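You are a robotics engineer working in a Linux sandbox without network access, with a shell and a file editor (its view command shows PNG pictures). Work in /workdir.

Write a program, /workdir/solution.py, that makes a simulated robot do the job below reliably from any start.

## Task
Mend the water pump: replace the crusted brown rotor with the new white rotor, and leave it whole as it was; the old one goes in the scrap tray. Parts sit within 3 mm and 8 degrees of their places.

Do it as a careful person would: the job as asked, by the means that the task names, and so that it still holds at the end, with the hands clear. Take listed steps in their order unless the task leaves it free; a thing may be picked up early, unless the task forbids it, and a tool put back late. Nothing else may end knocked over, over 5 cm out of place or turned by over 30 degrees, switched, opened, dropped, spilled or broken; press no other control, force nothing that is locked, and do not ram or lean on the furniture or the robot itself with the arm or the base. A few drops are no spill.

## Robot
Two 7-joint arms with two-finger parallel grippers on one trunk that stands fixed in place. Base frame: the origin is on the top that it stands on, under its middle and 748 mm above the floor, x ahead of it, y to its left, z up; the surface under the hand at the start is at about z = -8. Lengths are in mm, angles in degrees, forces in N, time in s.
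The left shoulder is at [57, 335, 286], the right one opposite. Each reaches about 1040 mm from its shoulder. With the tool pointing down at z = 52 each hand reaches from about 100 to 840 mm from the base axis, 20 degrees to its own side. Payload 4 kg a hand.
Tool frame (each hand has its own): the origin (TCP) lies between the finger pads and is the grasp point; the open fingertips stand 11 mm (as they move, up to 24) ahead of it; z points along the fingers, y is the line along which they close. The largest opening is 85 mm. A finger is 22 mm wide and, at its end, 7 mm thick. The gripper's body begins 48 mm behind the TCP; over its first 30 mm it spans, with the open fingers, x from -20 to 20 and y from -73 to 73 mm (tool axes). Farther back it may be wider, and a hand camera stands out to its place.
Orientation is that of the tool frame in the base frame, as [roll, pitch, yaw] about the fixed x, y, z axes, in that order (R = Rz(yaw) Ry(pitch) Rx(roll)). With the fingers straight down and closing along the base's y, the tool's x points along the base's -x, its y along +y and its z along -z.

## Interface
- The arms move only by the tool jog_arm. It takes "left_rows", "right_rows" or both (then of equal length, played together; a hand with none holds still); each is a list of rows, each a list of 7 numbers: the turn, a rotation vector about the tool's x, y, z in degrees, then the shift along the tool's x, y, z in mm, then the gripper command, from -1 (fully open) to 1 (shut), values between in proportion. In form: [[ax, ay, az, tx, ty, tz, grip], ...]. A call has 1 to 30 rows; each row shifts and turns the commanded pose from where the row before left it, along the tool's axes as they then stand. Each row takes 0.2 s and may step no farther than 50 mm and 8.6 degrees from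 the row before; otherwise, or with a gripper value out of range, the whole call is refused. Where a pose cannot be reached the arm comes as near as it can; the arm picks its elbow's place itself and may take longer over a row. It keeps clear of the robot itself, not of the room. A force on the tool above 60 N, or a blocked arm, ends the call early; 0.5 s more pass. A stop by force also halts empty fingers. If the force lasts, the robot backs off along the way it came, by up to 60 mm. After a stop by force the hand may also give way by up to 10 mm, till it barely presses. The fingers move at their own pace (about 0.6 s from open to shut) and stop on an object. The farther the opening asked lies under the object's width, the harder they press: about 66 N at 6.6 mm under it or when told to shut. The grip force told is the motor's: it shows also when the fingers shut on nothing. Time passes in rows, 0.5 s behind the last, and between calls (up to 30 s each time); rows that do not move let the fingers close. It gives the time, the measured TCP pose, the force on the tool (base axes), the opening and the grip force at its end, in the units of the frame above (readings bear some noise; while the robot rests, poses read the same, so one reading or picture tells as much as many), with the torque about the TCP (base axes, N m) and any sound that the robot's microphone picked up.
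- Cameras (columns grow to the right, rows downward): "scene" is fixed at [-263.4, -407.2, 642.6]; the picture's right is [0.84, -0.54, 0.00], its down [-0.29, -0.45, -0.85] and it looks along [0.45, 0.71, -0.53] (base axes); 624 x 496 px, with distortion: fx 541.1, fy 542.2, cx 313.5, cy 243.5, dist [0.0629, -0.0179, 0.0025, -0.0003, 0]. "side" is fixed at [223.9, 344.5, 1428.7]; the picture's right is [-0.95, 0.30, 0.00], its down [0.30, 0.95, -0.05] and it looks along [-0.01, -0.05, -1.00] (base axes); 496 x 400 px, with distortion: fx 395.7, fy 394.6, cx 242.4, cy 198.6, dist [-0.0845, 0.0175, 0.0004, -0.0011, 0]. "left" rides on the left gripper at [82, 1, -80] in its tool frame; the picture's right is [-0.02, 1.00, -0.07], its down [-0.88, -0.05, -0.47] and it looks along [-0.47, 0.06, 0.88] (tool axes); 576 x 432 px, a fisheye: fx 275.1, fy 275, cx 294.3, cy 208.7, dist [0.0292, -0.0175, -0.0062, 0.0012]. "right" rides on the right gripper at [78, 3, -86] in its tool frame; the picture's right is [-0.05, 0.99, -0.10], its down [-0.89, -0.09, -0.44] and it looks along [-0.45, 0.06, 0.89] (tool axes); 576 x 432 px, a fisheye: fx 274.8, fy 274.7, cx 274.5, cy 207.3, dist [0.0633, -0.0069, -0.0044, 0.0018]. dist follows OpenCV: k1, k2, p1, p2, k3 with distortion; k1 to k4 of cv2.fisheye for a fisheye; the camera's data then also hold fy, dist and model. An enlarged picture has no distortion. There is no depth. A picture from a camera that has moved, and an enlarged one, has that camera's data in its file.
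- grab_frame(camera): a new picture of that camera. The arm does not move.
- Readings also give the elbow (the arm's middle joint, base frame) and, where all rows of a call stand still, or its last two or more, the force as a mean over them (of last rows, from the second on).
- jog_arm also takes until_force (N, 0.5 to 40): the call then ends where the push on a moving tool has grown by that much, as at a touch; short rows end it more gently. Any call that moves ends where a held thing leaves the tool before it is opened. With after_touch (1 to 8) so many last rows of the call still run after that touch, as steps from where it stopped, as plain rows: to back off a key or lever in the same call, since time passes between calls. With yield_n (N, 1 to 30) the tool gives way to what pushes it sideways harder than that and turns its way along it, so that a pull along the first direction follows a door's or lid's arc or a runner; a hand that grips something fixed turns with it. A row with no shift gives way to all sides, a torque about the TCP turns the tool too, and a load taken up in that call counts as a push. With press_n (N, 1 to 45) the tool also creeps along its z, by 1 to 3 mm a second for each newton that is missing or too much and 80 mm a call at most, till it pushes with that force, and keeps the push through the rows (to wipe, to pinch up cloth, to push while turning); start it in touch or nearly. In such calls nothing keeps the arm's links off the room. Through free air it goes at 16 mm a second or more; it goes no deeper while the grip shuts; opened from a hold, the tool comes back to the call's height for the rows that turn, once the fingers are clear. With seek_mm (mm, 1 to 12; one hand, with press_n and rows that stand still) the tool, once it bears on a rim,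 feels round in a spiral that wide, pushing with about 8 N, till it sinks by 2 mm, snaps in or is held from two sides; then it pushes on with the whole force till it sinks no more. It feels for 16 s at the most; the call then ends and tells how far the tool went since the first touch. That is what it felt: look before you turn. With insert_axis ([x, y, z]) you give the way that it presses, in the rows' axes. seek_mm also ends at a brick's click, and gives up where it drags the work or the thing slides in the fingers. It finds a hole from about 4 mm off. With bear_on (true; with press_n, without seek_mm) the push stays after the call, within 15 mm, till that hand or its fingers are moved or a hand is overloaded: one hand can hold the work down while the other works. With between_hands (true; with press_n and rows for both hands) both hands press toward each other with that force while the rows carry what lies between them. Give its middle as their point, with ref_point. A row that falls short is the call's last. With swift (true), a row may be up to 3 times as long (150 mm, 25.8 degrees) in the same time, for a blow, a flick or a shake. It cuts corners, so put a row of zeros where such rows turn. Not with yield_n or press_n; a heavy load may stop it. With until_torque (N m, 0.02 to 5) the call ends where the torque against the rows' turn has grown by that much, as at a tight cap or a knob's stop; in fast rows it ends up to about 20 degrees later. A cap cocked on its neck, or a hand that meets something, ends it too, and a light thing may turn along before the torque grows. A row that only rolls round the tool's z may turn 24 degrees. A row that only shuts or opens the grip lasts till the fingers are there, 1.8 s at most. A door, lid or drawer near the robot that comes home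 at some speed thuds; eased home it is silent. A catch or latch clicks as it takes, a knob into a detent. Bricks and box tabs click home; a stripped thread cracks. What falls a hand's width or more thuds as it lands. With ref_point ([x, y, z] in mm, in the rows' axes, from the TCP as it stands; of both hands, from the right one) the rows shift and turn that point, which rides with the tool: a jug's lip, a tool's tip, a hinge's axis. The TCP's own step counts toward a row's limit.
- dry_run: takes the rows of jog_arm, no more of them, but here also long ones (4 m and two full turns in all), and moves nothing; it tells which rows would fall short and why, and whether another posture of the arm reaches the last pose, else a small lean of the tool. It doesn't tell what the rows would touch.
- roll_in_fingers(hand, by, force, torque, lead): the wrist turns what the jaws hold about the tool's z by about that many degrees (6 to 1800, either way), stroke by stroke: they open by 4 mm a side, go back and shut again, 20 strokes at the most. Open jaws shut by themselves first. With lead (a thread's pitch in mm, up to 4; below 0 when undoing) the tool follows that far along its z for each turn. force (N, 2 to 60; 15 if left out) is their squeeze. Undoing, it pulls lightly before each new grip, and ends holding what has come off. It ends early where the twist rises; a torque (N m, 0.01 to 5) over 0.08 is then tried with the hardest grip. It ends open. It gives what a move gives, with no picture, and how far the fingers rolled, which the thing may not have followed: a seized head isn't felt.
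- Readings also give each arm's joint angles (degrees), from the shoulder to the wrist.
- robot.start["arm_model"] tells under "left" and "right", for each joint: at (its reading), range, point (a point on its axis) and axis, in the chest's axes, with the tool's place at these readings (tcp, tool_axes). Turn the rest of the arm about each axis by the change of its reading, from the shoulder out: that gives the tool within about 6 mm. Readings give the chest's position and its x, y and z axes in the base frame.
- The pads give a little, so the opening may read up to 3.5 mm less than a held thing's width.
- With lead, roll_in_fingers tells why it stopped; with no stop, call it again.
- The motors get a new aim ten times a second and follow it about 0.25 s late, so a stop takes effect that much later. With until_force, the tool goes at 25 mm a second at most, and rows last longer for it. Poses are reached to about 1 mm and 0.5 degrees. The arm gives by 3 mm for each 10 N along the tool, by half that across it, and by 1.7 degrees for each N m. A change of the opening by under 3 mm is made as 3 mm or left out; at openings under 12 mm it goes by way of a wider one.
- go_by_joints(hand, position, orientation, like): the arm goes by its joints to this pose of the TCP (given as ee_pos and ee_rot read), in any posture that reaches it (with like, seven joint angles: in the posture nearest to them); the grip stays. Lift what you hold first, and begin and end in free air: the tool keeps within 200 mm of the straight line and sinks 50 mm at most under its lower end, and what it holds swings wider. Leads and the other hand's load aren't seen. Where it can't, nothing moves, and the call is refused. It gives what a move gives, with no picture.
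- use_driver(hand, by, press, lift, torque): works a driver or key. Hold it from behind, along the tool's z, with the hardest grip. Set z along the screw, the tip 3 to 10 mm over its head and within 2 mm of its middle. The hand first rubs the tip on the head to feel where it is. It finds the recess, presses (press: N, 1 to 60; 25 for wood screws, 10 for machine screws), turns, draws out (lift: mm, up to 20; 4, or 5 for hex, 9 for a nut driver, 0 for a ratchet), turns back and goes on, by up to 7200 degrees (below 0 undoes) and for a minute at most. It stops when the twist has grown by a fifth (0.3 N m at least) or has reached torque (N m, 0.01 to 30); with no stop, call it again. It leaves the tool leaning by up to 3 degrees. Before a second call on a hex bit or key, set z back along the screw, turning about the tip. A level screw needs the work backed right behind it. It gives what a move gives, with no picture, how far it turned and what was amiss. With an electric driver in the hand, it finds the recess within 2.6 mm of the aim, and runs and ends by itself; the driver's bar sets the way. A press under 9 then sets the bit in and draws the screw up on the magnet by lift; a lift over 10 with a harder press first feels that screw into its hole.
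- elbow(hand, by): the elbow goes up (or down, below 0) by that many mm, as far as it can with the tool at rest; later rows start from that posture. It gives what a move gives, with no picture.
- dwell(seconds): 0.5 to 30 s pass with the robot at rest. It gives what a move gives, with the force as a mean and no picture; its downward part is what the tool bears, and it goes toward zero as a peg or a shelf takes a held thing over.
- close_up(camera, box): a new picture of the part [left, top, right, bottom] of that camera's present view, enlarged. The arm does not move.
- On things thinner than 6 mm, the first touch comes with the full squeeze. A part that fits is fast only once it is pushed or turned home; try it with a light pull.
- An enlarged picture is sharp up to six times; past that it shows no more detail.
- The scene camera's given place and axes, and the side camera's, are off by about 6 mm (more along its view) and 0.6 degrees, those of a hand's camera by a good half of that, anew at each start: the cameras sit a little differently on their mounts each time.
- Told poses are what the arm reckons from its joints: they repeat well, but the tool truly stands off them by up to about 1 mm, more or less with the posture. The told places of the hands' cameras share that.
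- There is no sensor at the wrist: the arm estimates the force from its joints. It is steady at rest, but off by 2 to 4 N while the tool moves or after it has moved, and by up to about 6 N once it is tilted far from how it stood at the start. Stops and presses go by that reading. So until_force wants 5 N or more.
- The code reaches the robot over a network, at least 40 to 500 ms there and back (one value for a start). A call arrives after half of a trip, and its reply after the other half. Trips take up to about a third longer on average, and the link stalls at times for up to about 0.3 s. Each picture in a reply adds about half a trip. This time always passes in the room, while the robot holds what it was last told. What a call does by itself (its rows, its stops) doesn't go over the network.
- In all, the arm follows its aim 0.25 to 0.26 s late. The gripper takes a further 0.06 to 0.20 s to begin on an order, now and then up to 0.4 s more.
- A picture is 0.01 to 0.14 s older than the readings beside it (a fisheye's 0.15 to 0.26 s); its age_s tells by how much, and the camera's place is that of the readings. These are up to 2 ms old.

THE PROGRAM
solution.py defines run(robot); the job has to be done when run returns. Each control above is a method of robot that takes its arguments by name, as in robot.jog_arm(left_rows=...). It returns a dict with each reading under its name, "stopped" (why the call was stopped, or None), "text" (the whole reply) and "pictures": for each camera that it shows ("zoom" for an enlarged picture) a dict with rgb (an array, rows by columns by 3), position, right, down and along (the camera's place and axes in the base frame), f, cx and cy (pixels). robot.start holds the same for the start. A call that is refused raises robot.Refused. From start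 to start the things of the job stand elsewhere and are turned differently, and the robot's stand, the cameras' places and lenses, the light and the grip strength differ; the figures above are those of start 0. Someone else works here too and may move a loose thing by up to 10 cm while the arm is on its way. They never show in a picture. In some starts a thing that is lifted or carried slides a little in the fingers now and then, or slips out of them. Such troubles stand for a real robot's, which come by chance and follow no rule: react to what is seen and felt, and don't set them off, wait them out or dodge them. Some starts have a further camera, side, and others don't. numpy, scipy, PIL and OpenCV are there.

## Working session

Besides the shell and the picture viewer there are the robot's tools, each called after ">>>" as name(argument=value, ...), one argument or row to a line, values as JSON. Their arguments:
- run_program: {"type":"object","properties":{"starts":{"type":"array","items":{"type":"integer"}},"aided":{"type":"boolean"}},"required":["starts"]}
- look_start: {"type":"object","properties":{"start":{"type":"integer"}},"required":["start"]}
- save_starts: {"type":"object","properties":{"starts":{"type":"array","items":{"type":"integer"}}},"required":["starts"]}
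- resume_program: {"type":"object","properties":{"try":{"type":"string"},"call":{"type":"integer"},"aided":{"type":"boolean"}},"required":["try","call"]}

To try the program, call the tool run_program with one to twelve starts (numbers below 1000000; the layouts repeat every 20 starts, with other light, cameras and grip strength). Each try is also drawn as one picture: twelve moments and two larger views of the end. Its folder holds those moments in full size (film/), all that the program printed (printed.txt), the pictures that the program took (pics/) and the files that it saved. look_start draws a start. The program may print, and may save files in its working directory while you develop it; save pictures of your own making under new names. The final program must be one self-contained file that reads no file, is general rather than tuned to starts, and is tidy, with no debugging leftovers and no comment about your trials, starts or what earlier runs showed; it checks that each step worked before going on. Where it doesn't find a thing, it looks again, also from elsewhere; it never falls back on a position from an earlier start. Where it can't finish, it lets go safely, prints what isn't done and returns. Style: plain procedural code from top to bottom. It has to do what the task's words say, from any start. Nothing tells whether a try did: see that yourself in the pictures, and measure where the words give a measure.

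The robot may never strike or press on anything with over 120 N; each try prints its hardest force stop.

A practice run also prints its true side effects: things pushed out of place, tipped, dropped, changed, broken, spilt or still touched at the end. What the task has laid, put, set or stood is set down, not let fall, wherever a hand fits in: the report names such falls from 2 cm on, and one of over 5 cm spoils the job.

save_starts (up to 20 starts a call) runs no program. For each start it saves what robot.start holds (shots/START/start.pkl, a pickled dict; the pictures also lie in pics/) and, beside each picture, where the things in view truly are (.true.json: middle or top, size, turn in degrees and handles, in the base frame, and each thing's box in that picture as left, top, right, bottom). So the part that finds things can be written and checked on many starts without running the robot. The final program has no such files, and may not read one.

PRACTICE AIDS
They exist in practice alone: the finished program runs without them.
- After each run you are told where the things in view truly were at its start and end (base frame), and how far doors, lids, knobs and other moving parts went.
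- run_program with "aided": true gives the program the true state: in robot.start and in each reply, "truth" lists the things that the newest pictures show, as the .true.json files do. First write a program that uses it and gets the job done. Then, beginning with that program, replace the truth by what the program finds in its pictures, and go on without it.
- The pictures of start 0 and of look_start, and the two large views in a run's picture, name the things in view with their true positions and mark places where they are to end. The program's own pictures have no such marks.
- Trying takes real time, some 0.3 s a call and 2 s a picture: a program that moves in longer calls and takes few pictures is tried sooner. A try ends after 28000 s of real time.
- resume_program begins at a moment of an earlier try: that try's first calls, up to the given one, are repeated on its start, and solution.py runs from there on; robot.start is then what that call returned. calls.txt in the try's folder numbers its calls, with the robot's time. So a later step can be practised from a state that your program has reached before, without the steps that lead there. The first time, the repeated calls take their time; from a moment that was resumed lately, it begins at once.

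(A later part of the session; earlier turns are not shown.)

```bash
cd /workdir; echo == 69; awk '$1>=133 && $1<=143' runs/017_start69/log.txt | cut -c1-240; grep tray runs/017_start69/log.txt | head -2; echo == 91; awk '$1<=14' runs/017_start91/log.txt | cut -c1-240; echo == 74;  awk '$1>=160 && $1<=285' runs/017_start74/log.txt | grep -v tipped | cut -c1-175
```

```text
== 69
134   . jog r t194 5 <265.2 -1.8 106.2 y44 t179.8> F [2.5 1.4 0.8] g85.1 q3=-58 q7=-58 
135   . jog r t195 1 <265.2 -1.8 106.1 y44 t179.8> F [2.5 1.3 0.9] g43.1 q3=-58 q7=-58 
136 fit26 sight old rotor 0.90 <265.2 -1.8 -7.4 y-76 t0.0> d [-0.3 -0.3 -0.0]
136 fit27 tipped old rotor 0.90 <265.3 -1.5 -7.6 y-76 t0.5> d [-0.2 0.0 -0.1]
137   . jog r t199 12 <265.7 -1.8 51.2 y44 t179.9> F [0.0 -0.5 1.1] g43.1 q3=-51 q7=-64 
138   . jog r t200 1 <265.9 -1.8 51.3 y44 t179.8> F [0.1 -0.6 1.1] g43.1 q3=-51 q7=-64 
139 fit28 sight old rotor 0.91 <265.2 -2.3 -7.4 y-76 t0.0> d [0.1 -0.5 0.0]
140   . jog r t201 2 <264.8 -2.6 50.9 y44 t179.8> F [0.8 -0.2 -2.1] g43.1 q3=-51 q7=-64 
141   . jog r t203 1 <264.8 -2.6 50.8 y44 t179.8> F [0.5 -0.2 -2.2] g24.9 q3=-51 q7=-64 
142   . jog r t205 7 <265.3 -2.1 66.8 y44 t179.8> F [1.5 0.4 -2.4] g24.9 q3=-53 q7=-62 
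143   . jog r t206 5 <264.8 -2.5 99.8 y44 t179.8> F [0.9 0.8 -3.1] g24.9 q3=-58 q7=-59 
143 MISHAP the scrap tray is out of reach
143 STEP scrap old rotor
37 STEP find_tray
42 tray [246.0 -390.0 45.0 52.3 48.1]
== 91
3   . go_ l t4 0 <306.1 141.2 365.2 y-157 t179.9> F [0.1 -0.8 -0.1] g85.0 q3=-0 q7=120 
3 STEP find_pump
4   . go_ r t8 0 <351.2 -435.6 365.0 y-140 t179.9> F [2.2 0.4 -0.3] g85.0 q3=16 q7=-120 
6   . jog r t12 14 <229.3 -624.4 219.9 y-140 t179.8> F [0.3 0.4 -0.3] g85.0 q3=38 q7=-70 
8   . jog l t15 15 <156.9 -181.5 301.6 y-73 t179.7> F [-1.3 1.4 -1.9] g85.0 q3=12 q7=-2 
10 fit1 sight strainer 0.92 <253.5 -284.9 73.4 y0 t0.0> d [-2.5 1.1 7.4] TRUE [250.0 -278.0 96.0] -81.00 0
12   . jog l t19 6 <252.5 -223.9 332.6 y-73 t179.8> F [-1.8 1.2 -0.8] g85.0 q3=11 q7=6 
13 fit2 sight strainer 0.91 <252.8 -284.8 72.7 y0 t0.0> d [-0.7 0.1 -0.7] TRUE [250.0 -278.0 96.0] -81.00 0
13 no way left <252.8 -284.8 202.7 y-73 t180.0>
13 no way left <252.8 -284.8 202.7 y-103 t180.0>
13 no way left <252.8 -284.8 202.7 y-43 t180.0>
13 no way left <252.8 -284.8 202.7 y-133 t180.0>
13 no way left <252.8 -284.8 202.7 y-13 t180.0>
13 MISHAP the pump is out of reach
13 STEP find_pump
== 74
160   . jog r t294 1 <357.0 -384.3 85.5 y42 t179.5> F [0.5 -1.3 0.3] g24.8 q3=-70 q7=-9 
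161   . jog r t296 5 <356.3 -384.8 62.5 y42 t179.5> F [1.2 -1.5 1.8] g24.8 q3=-65 q7=-13 
162   . jog r t298 7 <356.6 -384.7 56.4 y42 t179.8> F [0.8 -1.1 0.9] g24.8 q3=-63 q7=-14 UF
163   . jog r t299 1 <356.7 -384.7 56.4 y42 t179.7> F [0.9 -1.2 0.3] g43.2 q3=-63 q7=-14 
164   . jog r t301 4 <356.8 -385.0 111.8 y42 t179.8> F [-0.5 -0.5 -1.1] g43.2 q3=-73 q7=-4 
165 fit35 sight old rotor 0.88 <357.1 -385.0 -1.9 y-79 t0.0> d [-0.5 -0.5 0.0]
167   . jog r t307 15 <357.9 -384.8 303.7 y-10 t179.8> F [1.1 -0.9 0.5] g43.2 q3=-89 q7=-19 
168 tray [355.4 -381.4 13.0 42.0 58.3]
168 STEP close_pump
170   . jog r t315 27 <17.3 143.8 107.7 y44 t179.8> F [-0.1 -1.5 -0.6] g43.2 q3=-151 q7=-30 
171 fit37 sight new rotor 0.88 <16.3 143.9 -5.5 y-16 t0.0> d [-0.0 0.3 0.0]
172   . jog r t318 2 <16.6 144.3 107.8 y44 t179.7> F [0.5 -1.2 -0.5] g43.2 q3=-152 q7=-29 
173   . jog r t321 11 <16.1 144.1 53.1 y44 t179.7> F [1.0 -1.7 -0.6] g43.2 q3=-160 q7=-31 
174   . jog r t322 1 <16.1 144.0 53.0 y44 t179.7> F [1.0 -1.8 -0.5] g43.2 q3=-160 q7=-31 
175 fit39 sight new rotor 0.94 <16.5 143.8 -5.5 y-16 t0.0> d [0.2 -0.1 -0.0]
176   . jog r t325 1 <16.1 144.0 53.0 y44 t179.6> F [1.0 -1.7 -0.4] g24.8 q3=-161 q7=-31 
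177   . jog r t327 7 <16.5 144.1 69.3 y44 t179.8> F [-0.3 -0.2 -0.6] g24.8 q3=-160 q7=-31 
178   . jog r t329 5 <15.8 143.8 102.5 y44 t179.7> F [0.8 -0.7 -1.1] g24.8 q3=-152 q7=-28 
180   . jog r t332 12 <247.5 33.4 125.1 y42 t179.2> F [0.3 -0.1 0.8] g13.2 q3=-148 q7=4 stopped in row 10 (right hand): the held thing left the tool; the commanded pose is now
180 MISHAP the new rotor left the fingers
180 STEP close_pump
181   . jog r t335 7 <247.4 33.1 181.0 y42 t179.4> F [0.1 -1.4 -0.4] g13.2 q3=-144 q7=0 
183   . jog r t340 15 <349.5 -330.6 221.0 y0 t179.9> F [-0.7 0.5 1.3] g13.2 q3=-116 q7=16 
185   . jog l t344 16 <247.2 33.0 303.9 y-58 t179.7> F [2.0 1.1 -0.3] g43.2 q3=-11 q7=-2 
186 spots [220.7 93.5 -8.1] [-83.8 -274.7 -0.7] [103.2 58.8 4.3] [398.1 83.8 6.5] [471.3 2.9 7.8] [223.3 -112.8 9.0]
187 scores [34.1 76.2]
187 fit40 identify new rotor 0.76 <221.4 77.9 4.3 y145 t80.5> d [0.7 -15.6 10.3]
189   . jog l t352 13 <288.9 329.8 364.4 y2 t179.8> F [0.1 -1.8 -0.2] g43.2 q3=18 q7=-8 
191   . jog r t358 23 <204.7 110.5 83.7 y117 t163.8> F [-0.5 -1.4 -0.7] g13.2 q3=-150 q7=54 
192   . jog r t360 1 <204.6 110.6 83.9 y117 t163.9> F [-0.5 -1.4 -0.6] g43.2 q3=-150 q7=54 
193 fit41 sight new rotor 0.90 <220.8 79.3 4.3 y147 t80.5> d [-0.7 1.4 0.0]
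194   . jog r t363 2 <204.4 111.7 83.5 y117 t163.5> F [-0.3 -0.3 -1.1] g43.2 q3=-150 q7=54 
195   . jog r t366 12 <203.7 111.7 28.3 y117 t163.5> F [-0.5 0.2 0.9] g43.2 q3=-151 q7=55 
196   . jog r t367 1 <203.7 112.0 28.8 y117 t163.5> F [-0.6 0.1 1.0] g43.2 q3=-151 q7=55 
197 fit43 sight new rotor 0.93 <220.6 79.6 4.3 y147 t80.5> d [-0.2 0.4 0.0]
198   . jog r t370 2 <203.8 113.2 27.9 y117 t163.8> F [1.3 -1.0 -0.1] g43.2 q3=-151 q7=55 
199   . jog r t371 2 <203.5 112.1 28.9 y118 t163.9> F [0.9 -0.6 -0.7] g43.2 q3=-151 q7=55 
200   . jog r t372 2 <203.9 112.9 27.4 y118 t163.8> F [0.2 -0.4 0.0] g43.2 q3=-151 q7=55 
201   . jog r t374 2 <204.4 112.0 28.9 y118 t163.6> F [-0.1 -0.1 -0.8] g43.2 q3=-151 q7=55 
202   . jog r t375 1 <204.4 112.0 28.9 y118 t163.6> F [-0.1 -0.1 -0.8] g27.6 q3=-151 q7=55 
203   . jog r t378 7 <203.4 112.9 45.3 y118 t163.7> F [0.5 0.0 -0.5] g27.6 q3=-151 q7=54 
204   . jog r t380 5 <203.2 112.7 78.5 y118 t163.7> F [0.4 -2.1 -0.3] g27.6 q3=-150 q7=54 
206   . jog r t390 30 <292.5 70.6 78.6 y16 t143.0> F [-0.6 -1.8 -1.6] g27.6 q3=-136 q7=-102 
206 MISHAP a pose was out of reach
206 STEP close_pump
207   . jog r t393 7 <292.7 71.1 134.1 y16 t143.1> F [-0.3 -0.4 -1.7] g27.6 q3=-139 q7=-96 
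209   . jog r t399 15 <245.1 47.4 68.7 y-37 t116.6> F [0.3 -0.8 0.7] g27.6 q3=-167 q7=-147 
210   . jog r t400 2 <245.7 47.2 69.1 y-38 t116.1> F [0.3 -1.4 0.9] g27.6 q3=-167 q7=-147 
211 fit44 sight new rotor 0.87 <260.1 35.9 29.3 y-33 t0.2> d [-0.1 -0.4 0.0]
212   . jog r t403 1 <245.9 47.5 64.4 y-38 t116.1> F [0.1 -1.0 1.4] g27.6 q3=-167 q7=-148 
213   . jog r t405 5 <246.0 47.7 41.4 y-37 t115.9> F [-0.5 -2.3 2.0] g27.6 q3=-167 q7=-149 
214   . jog r t407 7 <245.6 47.6 35.4 y-38 t115.7> F [0.2 -1.0 2.4] g27.6 q3=-167 q7=-149 UF
215   . jog r t409 1 <245.6 47.6 35.3 y-38 t115.7> F [0.1 -1.2 1.6] g42.8 q3=-167 q7=-149 
216   . jog r t410 4 <245.7 47.7 90.9 y-38 t115.8> F [2.1 -1.5 -0.6] g42.8 q3=-168 q7=-147 
217   .dry right hand would fall short: row 1, 2, 3, 4 (row 1: the arm would meet the other arm; short by 8.0 mm and 0.0 degrees; another posture of the arm reaches the last p
218   .dry right hand would fall short: row 1, 2, 3, 4 (row 1: the arm would meet the other arm; short by 8.0 mm and 0.0 degrees; another posture of the arm reaches the last p
219   .dry right hand would fall short: row 1, 2, 3, 4 (row 1: the arm would meet the other arm; short by 8.0 mm and 0.0 degrees; another posture of the arm reaches the last p
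220   .dry right hand would fall short: row 1, 2, 3, 4 (row 1: the arm would meet the other arm; short by 8.0 mm and 0.0 degrees; another posture of the arm reaches the last p
220 no way right <350.0 -330.0 220.0 y-80 t180.0>
221   .dry right hand would fall short: row 1, 2, 3, 4 (row 1: the arm would meet the other arm; short by 8.0 mm and 0.0 degrees; another posture of the arm reaches the last p
222   .dry right hand would fall short: row 1, 2, 3, 4 (row 1: the arm would meet the other arm; short by 8.0 mm and 0.0 degrees; another posture of the arm reaches the last p
223   .dry right hand would fall short: row 1, 2, 3, 4 (row 1: the arm would meet the other arm; short by 8.0 mm and 0.0 degrees; another posture of the arm reaches the last p
224   .dry right hand would fall short: row 1, 2, 3, 4 (row 1: the arm would meet the other arm; short by 8.0 mm and 0.0 degrees; another posture of the arm reaches the last p
224 no way right <400.0 -330.0 220.0 y-80 t180.0>
225   .dry right hand would fall short: row 1, 2, 3, 4 (row 1: the arm would meet the other arm; short by 8.0 mm and 0.0 degrees; another posture of the arm reaches the last p
226   .dry right hand would fall short: row 1, 2, 3, 4 (row 1: the arm would meet the other arm; short by 8.0 mm and 0.0 degrees; another posture of the arm reaches the last p
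227   .dry right hand would fall short: row 1, 2, 3, 4 (row 1: the arm would meet the other arm; short by 8.0 mm and 0.0 degrees; another posture of the arm reaches the last p
228   .dry right hand would fall short: row 1, 2, 3, 4 (row 1: the arm would meet the other arm; short by 8.0 mm and 0.0 degrees; another posture of the arm reaches the last p
228 no way right <290.0 -330.0 220.0 y-80 t180.0>
229   .dry right hand would fall short: row 1, 2, 3, 4 (row 1: the arm would meet the other arm; short by 8.0 mm and 0.0 degrees; another posture of the arm reaches the last p
230   .dry right hand would fall short: row 1, 2, 3, 4 (row 1: the arm would meet the other arm; short by 8.0 mm and 0.0 degrees; another posture of the arm reaches the last p
231   .dry right hand would fall short: row 1, 2, 3, 4 (row 1: the arm would meet the other arm; short by 8.0 mm and 0.0 degrees; another posture of the arm reaches the last p
232   .dry right hand would fall short: row 1, 2, 3, 4 (row 1: the arm would meet the other arm; short by 8.0 mm and 0.0 degrees; another posture of the arm reaches the last p
232 no way right <286.5 -369.9 220.0 y-90 t180.0>
233   .dry right hand would fall short: row 1, 2, 3, 4 (row 1: the arm would meet the other arm; short by 8.0 mm and 0.0 degrees; another posture of the arm reaches the last p
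234   .dry right hand would fall short: row 1, 2, 3, 4 (row 1: the arm would meet the other arm; short by 8.0 mm and 0.0 degrees; another posture of the arm reaches the last p
235   .dry right hand would fall short: row 1, 2, 3, 4 (row 1: the arm would meet the other arm; short by 8.0 mm and 0.0 degrees; another posture of the arm reaches the last p
236   .dry right hand would fall short: row 1, 2, 3, 4 (row 1: the arm would meet the other arm; short by 8.0 mm and 0.0 degrees; another posture of the arm reaches the last p
236 no way right <345.6 -380.4 220.0 y-90 t180.0>
237   .dry right hand would fall short: row 1, 2, 3, 4 (row 1: the arm would meet the other arm; short by 8.0 mm and 0.0 degrees; another posture of the arm reaches the last p
238   .dry right hand would fall short: row 1, 2, 3, 4 (row 1: the arm would meet the other arm; short by 8.0 mm and 0.0 degrees; another posture of the arm reaches the last p
239   .dry right hand would fall short: row 1, 2, 3, 4 (row 1: the arm would meet the other arm; short by 8.0 mm and 0.0 degrees; another posture of the arm reaches the last p
240   .dry right hand would fall short: row 1, 2, 3, 4 (row 1: the arm would meet the other arm; short by 8.0 mm and 0.0 degrees; another posture of the arm reaches the last p
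240 no way right <276.1 -408.7 220.0 y-100 t180.0>
242   . jog l t428 22 <261.2 37.1 107.0 y-93 t179.8> F [5.9 1.4 1.3] g43.2 q3=-5 q7=35 
243 fit46 sight new rotor 0.92 <260.4 35.3 -5.9 y-34 t0.0> d [0.4 -0.7 0.0]
244   . jog l t430 2 <260.8 36.6 106.5 y-94 t179.8> F [5.0 4.7 2.4] g42.8 q3=-5 q7=35 
245   . jog l t432 2 <260.5 36.6 107.1 y-94 t179.7> F [6.9 5.2 0.3] g42.8 q3=-5 q7=34 
246   . jog l t433 2 <260.5 35.5 107.2 y-94 t179.7> F [6.3 6.5 -1.1] g42.8 q3=-5 q7=34 
247   . jog l t435 11 <260.4 35.4 96.8 y-94 t179.9> F [3.2 0.1 -0.5] g43.2 q3=-5 q7=35 UF
247 MISHAP the fingers met something on their way to the new rotor
247 STEP close_pump
248   . jog l t437 7 <260.3 35.1 152.8 y-94 t179.8> F [1.7 -2.6 -3.4] g43.2 q3=-6 q7=35 
249   . jog r t440 7 <243.3 44.1 143.4 y-38 t115.6> F [0.0 1.1 -2.0] g42.8 q3=-166 q7=-144 
250   .dry right hand would fall short: row 4, 5, 6, 7, 8, 9, 10, 11, 12, 13, 14, 15, 16, 17 (row 4: the arm would meet the other arm; short by 8.0 mm and 2.0 degrees; another
251   .dry right hand would fall short: row 4, 5, 6, 7, 8, 9, 10, 11, 12, 13, 14, 15, 16, 17 (row 4: the arm would meet the other arm; short by 12.0 mm and 2.0 degrees; anothe
252   .dry right hand would fall short: row 4, 5, 6, 7, 8, 9, 10, 11, 12, 13, 14, 15, 16, 17 (row 4: the arm would meet the other arm; short by 15.0 mm and 3.0 degrees; anothe
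253   .dry right hand would fall short: row 5, 6, 7, 8, 9, 10, 11, 12, 13, 14, 15, 16, 17, 18, 19 (row 5: the arm would meet the other arm; short by 15.0 mm and 5.0 degrees; a
253 no way right <350.0 -330.0 220.0 y-80 t180.0>
254   .dry right hand would fall short: row 4, 5, 6, 7, 8, 9, 10, 11, 12, 13, 14, 15, 16, 17 (row 4: the arm would meet the other arm; short by 10.0 mm and 2.0 degrees; anothe
255   .dry right hand would fall short: row 4, 5, 6, 7, 8, 9, 10, 11, 12, 13, 14, 15, 16, 17 (row 4: the arm would meet the other arm; short by 12.0 mm and 2.0 degrees; anothe
256   .dry right hand would fall short: row 4, 5, 6, 7, 8, 9, 10, 11, 12, 13, 14, 15, 16, 17, 18 (row 4: the arm would meet the other arm; short by 13.0 mm and 2.0 degrees; an
257   .dry right hand would fall short: row 5, 6, 7, 8, 9, 10, 11, 12, 13, 14, 15, 16, 17, 18, 19 (row 5: the arm would meet the other arm; short by 15.0 mm and 5.0 degrees; a
257 no way right <400.0 -330.0 220.0 y-80 t180.0>
258   .dry right hand would fall short: row 4, 5, 6, 7, 8, 9, 10, 11, 12, 13, 14, 15, 16, 17 (row 4: the arm would meet the other arm; short by 6.0 mm and 1.0 degrees; another
259   .dry right hand would fall short: row 4, 5, 6, 7, 8, 9, 10, 11, 12, 13, 14, 15, 16, 17 (row 4: the arm would meet the other arm; short by 12.0 mm and 2.0 degrees; anothe
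260   .dry right hand would fall short: row 4, 5, 6, 7, 8, 9, 10, 11, 12, 13, 14, 15, 16, 17 (row 4: the arm would meet the other arm; short by 13.0 mm and 2.0 degrees; anothe
261   .dry right hand would fall short: row 5, 6, 7, 8, 9, 10, 11, 12, 13, 14, 15, 16, 17, 18, 19 (row 5: the arm would meet the other arm; short by 15.0 mm and 5.0 degrees; a
261 no way right <290.0 -330.0 220.0 y-80 t180.0>
262   .dry right hand would fall short: row 4, 5, 6, 7, 8, 9, 10, 11, 12, 13, 14, 15, 16, 17, 18 (row 4: the arm would meet the other arm; short by 6.0 mm and 1.0 degrees; ano
263   .dry right hand would fall short: row 4, 5, 6, 7, 8, 9, 10, 11, 12, 13, 14, 15, 16, 17, 18 (row 4: the arm would meet the other arm; short by 12.0 mm and 2.0 degrees; an
264   .dry right hand would fall short: row 4, 5, 6, 7, 8, 9, 10, 11, 12, 13, 14, 15, 16, 17, 18 (row 4: the arm would meet the other arm; short by 11.0 mm and 2.0 degrees; an
265   .dry right hand would fall short: row 5, 6, 7, 8, 9, 10, 11, 12, 13, 14, 15, 16, 17, 18, 19, 20, 21 (row 5: the arm would meet the other arm; short by 11.0 mm and 5.0 de
265 no way right <286.5 -369.9 220.0 y-90 t180.0>
266   .dry right hand would fall short: row 4, 5, 6, 7, 8, 9, 10, 11, 12, 13, 14, 15, 16, 17, 18 (row 4: the arm would meet the other arm; short by 8.0 mm and 2.0 degrees; ano
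267   .dry right hand would fall short: row 4, 5, 6, 7, 8, 9, 10, 11, 12, 13, 14, 15, 16, 17, 18 (row 4: the arm would meet the other arm; short by 12.0 mm and 2.0 degrees; an
268   .dry right hand would fall short: row 4, 5, 6, 7, 8, 9, 10, 11, 12, 13, 14, 15, 16, 17, 18 (row 4: the arm would meet the other arm; short by 13.0 mm and 2.0 degrees; an
269   .dry right hand would fall short: row 5, 6, 7, 8, 9, 10, 11, 12, 13, 14, 15, 16, 17, 18, 19, 20, 21 (row 5: the arm would meet the other arm; short by 11.0 mm and 5.0 de
269 no way right <345.6 -380.4 220.0 y-90 t180.0>
270   .dry right hand would fall short: row 4, 5, 6, 7, 8, 9, 10, 11, 12, 13, 14, 15, 16, 17, 18, 19 (row 4: the arm would meet the other arm; short by 5.0 mm and 1.0 degrees;
271   .dry right hand would fall short: row 4, 5, 6, 7, 8, 9, 10, 11, 12, 13, 14, 15, 16, 17, 18, 19 (row 4: the arm would meet the other arm; short by 15.0 mm and 2.0 degrees
272   .dry right hand would fall short: row 4, 5, 6, 7, 8, 9, 10, 11, 12, 13, 14, 15, 16, 17, 18, 19 (row 4: the arm would meet the other arm; short by 12.0 mm and 2.0 degrees
273   .dry right hand would fall short: row 5, 6, 7, 8, 9, 10, 11, 12, 13, 14, 15, 16, 17, 18, 19, 20, 21, 22 (row 5: the arm would meet the other arm; short by 11.0 mm and 5.
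273 no way right <276.1 -408.7 220.0 y-100 t180.0>
275   . jog l t453 5 <264.5 31.5 121.8 y-94 t177.9> F [8.2 2.6 29.1] g43.2 q3=-8 q7=38 
276   . jog l t455 2 <261.5 35.9 108.5 y-94 t179.5> F [10.7 3.6 30.5] g43.2 q3=-7 q7=35 
277 fit47 sight new rotor 0.91 <260.4 35.1 -5.9 y-34 t0.0> d [0.0 -0.3 0.0]
278   . jog l t457 2 <260.5 34.9 107.2 y-94 t179.9> F [11.4 2.2 29.9] g43.2 q3=-6 q7=34 
279   . jog l t459 11 <260.1 36.2 88.0 y-94 t179.2> F [0.9 -0.4 0.5] g43.2 q3=-7 q7=34 stopped in row 6 (right hand): the arm was blocked (hand on the other arm); the commande
279 MISHAP stopped in row 6 (right hand): the arm was blocked (hand on the other arm); the commanded pose is now the measured one
279 STEP close_pump
280   . jog l t462 7 <258.9 36.4 143.9 y-94 t180.0> F [1.9 -1.7 -1.2] g43.2 q3=-8 q7=34 
281   . jog r t463 7 <228.3 54.5 96.3 y-40 t122.5> F [0.3 -2.6 -1.5] g42.8 q3=-166 q7=-146 stopped in row 1 (right hand): the arm was blocked (forearm on the robot's body); th
281 MISHAP stopped in row 1 (right hand): the arm was blocked (forearm on the robot's body); the commanded pose is now the measured one
281 STEP close_pump
282   . jog l t465 7 <258.7 36.4 198.9 y-94 t180.0> F [1.7 1.1 -1.4] g43.2 q3=-9 q7=35 
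283   . jog r t466 7 <230.0 54.4 104.6 y-41 t122.7> F [-0.6 -0.9 -0.2] g42.8 q3=-166 q7=-145 stopped in row 3 (right hand): the arm was blocked (arm near the robot's body); th
283 MISHAP stopped in row 3 (right hand): the arm was blocked (arm near the robot's body); the commanded pose is now the measured one
283 STEP close_pump
284   . jog l t468 3 <258.7 37.1 220.0 y-94 t180.0> F [1.4 1.9 -0.7] g43.2 q3=-10 q7=36 
285   . jog r t470 7 <228.9 54.0 157.3 y-40 t122.5> F [0.1 0.0 -3.6] g42.8 q3=-164 q7=-141 
```

```bash
cd /workdir && python - <<'E'
import pickle
s=pickle.load(open('shots/14/start.pkl','rb'))
print(s['arm_model']['right']['range'],s['arm_model']['right']['at'])
E
awk '$1>=128 && $1<=160' runs/017_start80/log.txt | grep -v '  \. ' | cut -c1-160
```

```text
[[-175.0, 175.0], [-126.0, 126.0], [-175.0, 175.0], [2.0, 145.0], [-175.0, 175.0], [-117.0, 117.0], [-175.0, 175.0]] [4.87, 18.54, 41.99, 86.88, -12.56, 79.34, -142.1]
128 fit28 sight new rotor 0.84 <87.5 565.3 -7.0 y-23 t0.0> d [0.2 0.4 0.2] TRUE [86.0 566.0 16.0] 37.00 0
131 fit29 sight new rotor 0.81 <84.7 563.9 -7.2 y-23 t0.0> d [-2.5 -1.0 -0.1] TRUE [86.0 566.0 16.0] 37.00 0
134 fit30 sight new rotor 0.85 <87.8 565.4 -7.0 y-23 t0.0> d [0.5 0.5 0.1] TRUE [86.0 566.0 16.0] 37.00 0
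134 calibrated left [-2.4 0.0 0.1 0.1 0.0 0.1 -1.8 1.1] [-0.0 0.0 0.1 0.1 -0.1 0.0 0.0 0.1 -0.0 -0.1 0.0 -0.0]
138 fit31 sight new rotor 0.09 <92.8 567.0 -7.2 y8 t0.0> d [7.4 1.0 0.0] TRUE [6.0 626.0 5.0] 50.00 81
138 fit32 tipped new rotor 0.08 <94.0 561.7 -11.2 y-25 t4.5> d [8.6 -4.3 -4.1] TRUE [6.0 626.0 5.0] 50.00 81
138 MISHAP the new rotor isn't where it was
138 STEP close_pump
142 spots [9.0 628.7 -9.0] [236.6 516.8 13.3] [421.7 470.6 16.3] [433.3 513.0 28.4] [462.2 437.8 43.1] [464.1 482.1 61.0]
143 scores [36.8 79.5]
143 fit33 identify new rotor 0.80 <24.4 611.6 2.3 y-162 t81.4> d [15.4 -17.1 10.2] TRUE [6.0 626.0 5.0] 50.00 81
146 fit34 sight new rotor 0.81 <23.7 613.0 2.3 y-161 t81.4> d [-0.7 1.5 -0.0] TRUE [6.0 626.0 5.0] 50.00 81
146 fit35 tipped new rotor 0.88 <24.5 612.3 1.1 y-163 t80.8> d [0.2 0.7 -1.2] TRUE [6.0 626.0 5.0] 50.00 81
149 fit36 sight new rotor 0.78 <25.6 610.0 1.1 y-163 t80.8> d [1.1 -2.3 0.0] TRUE [6.0 626.0 5.0] 50.00 81
149 fit37 tipped new rotor 0.92 <24.4 611.8 1.5 y-163 t80.8> d [-0.1 -0.4 0.4] TRUE [6.0 626.0 5.0] 50.00 81
159 fit38 sight new rotor 0.87 <339.5 58.6 26.8 y63 t0.2> d [0.1 0.2 -0.0] TRUE [340.0 59.0 51.0] -57.00 1
159 fit39 tipped new rotor 0.87 <339.6 58.2 26.4 y63 t0.3> d [0.2 -0.2 -0.4] TRUE [340.0 59.0 51.0] -57.00 1
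```

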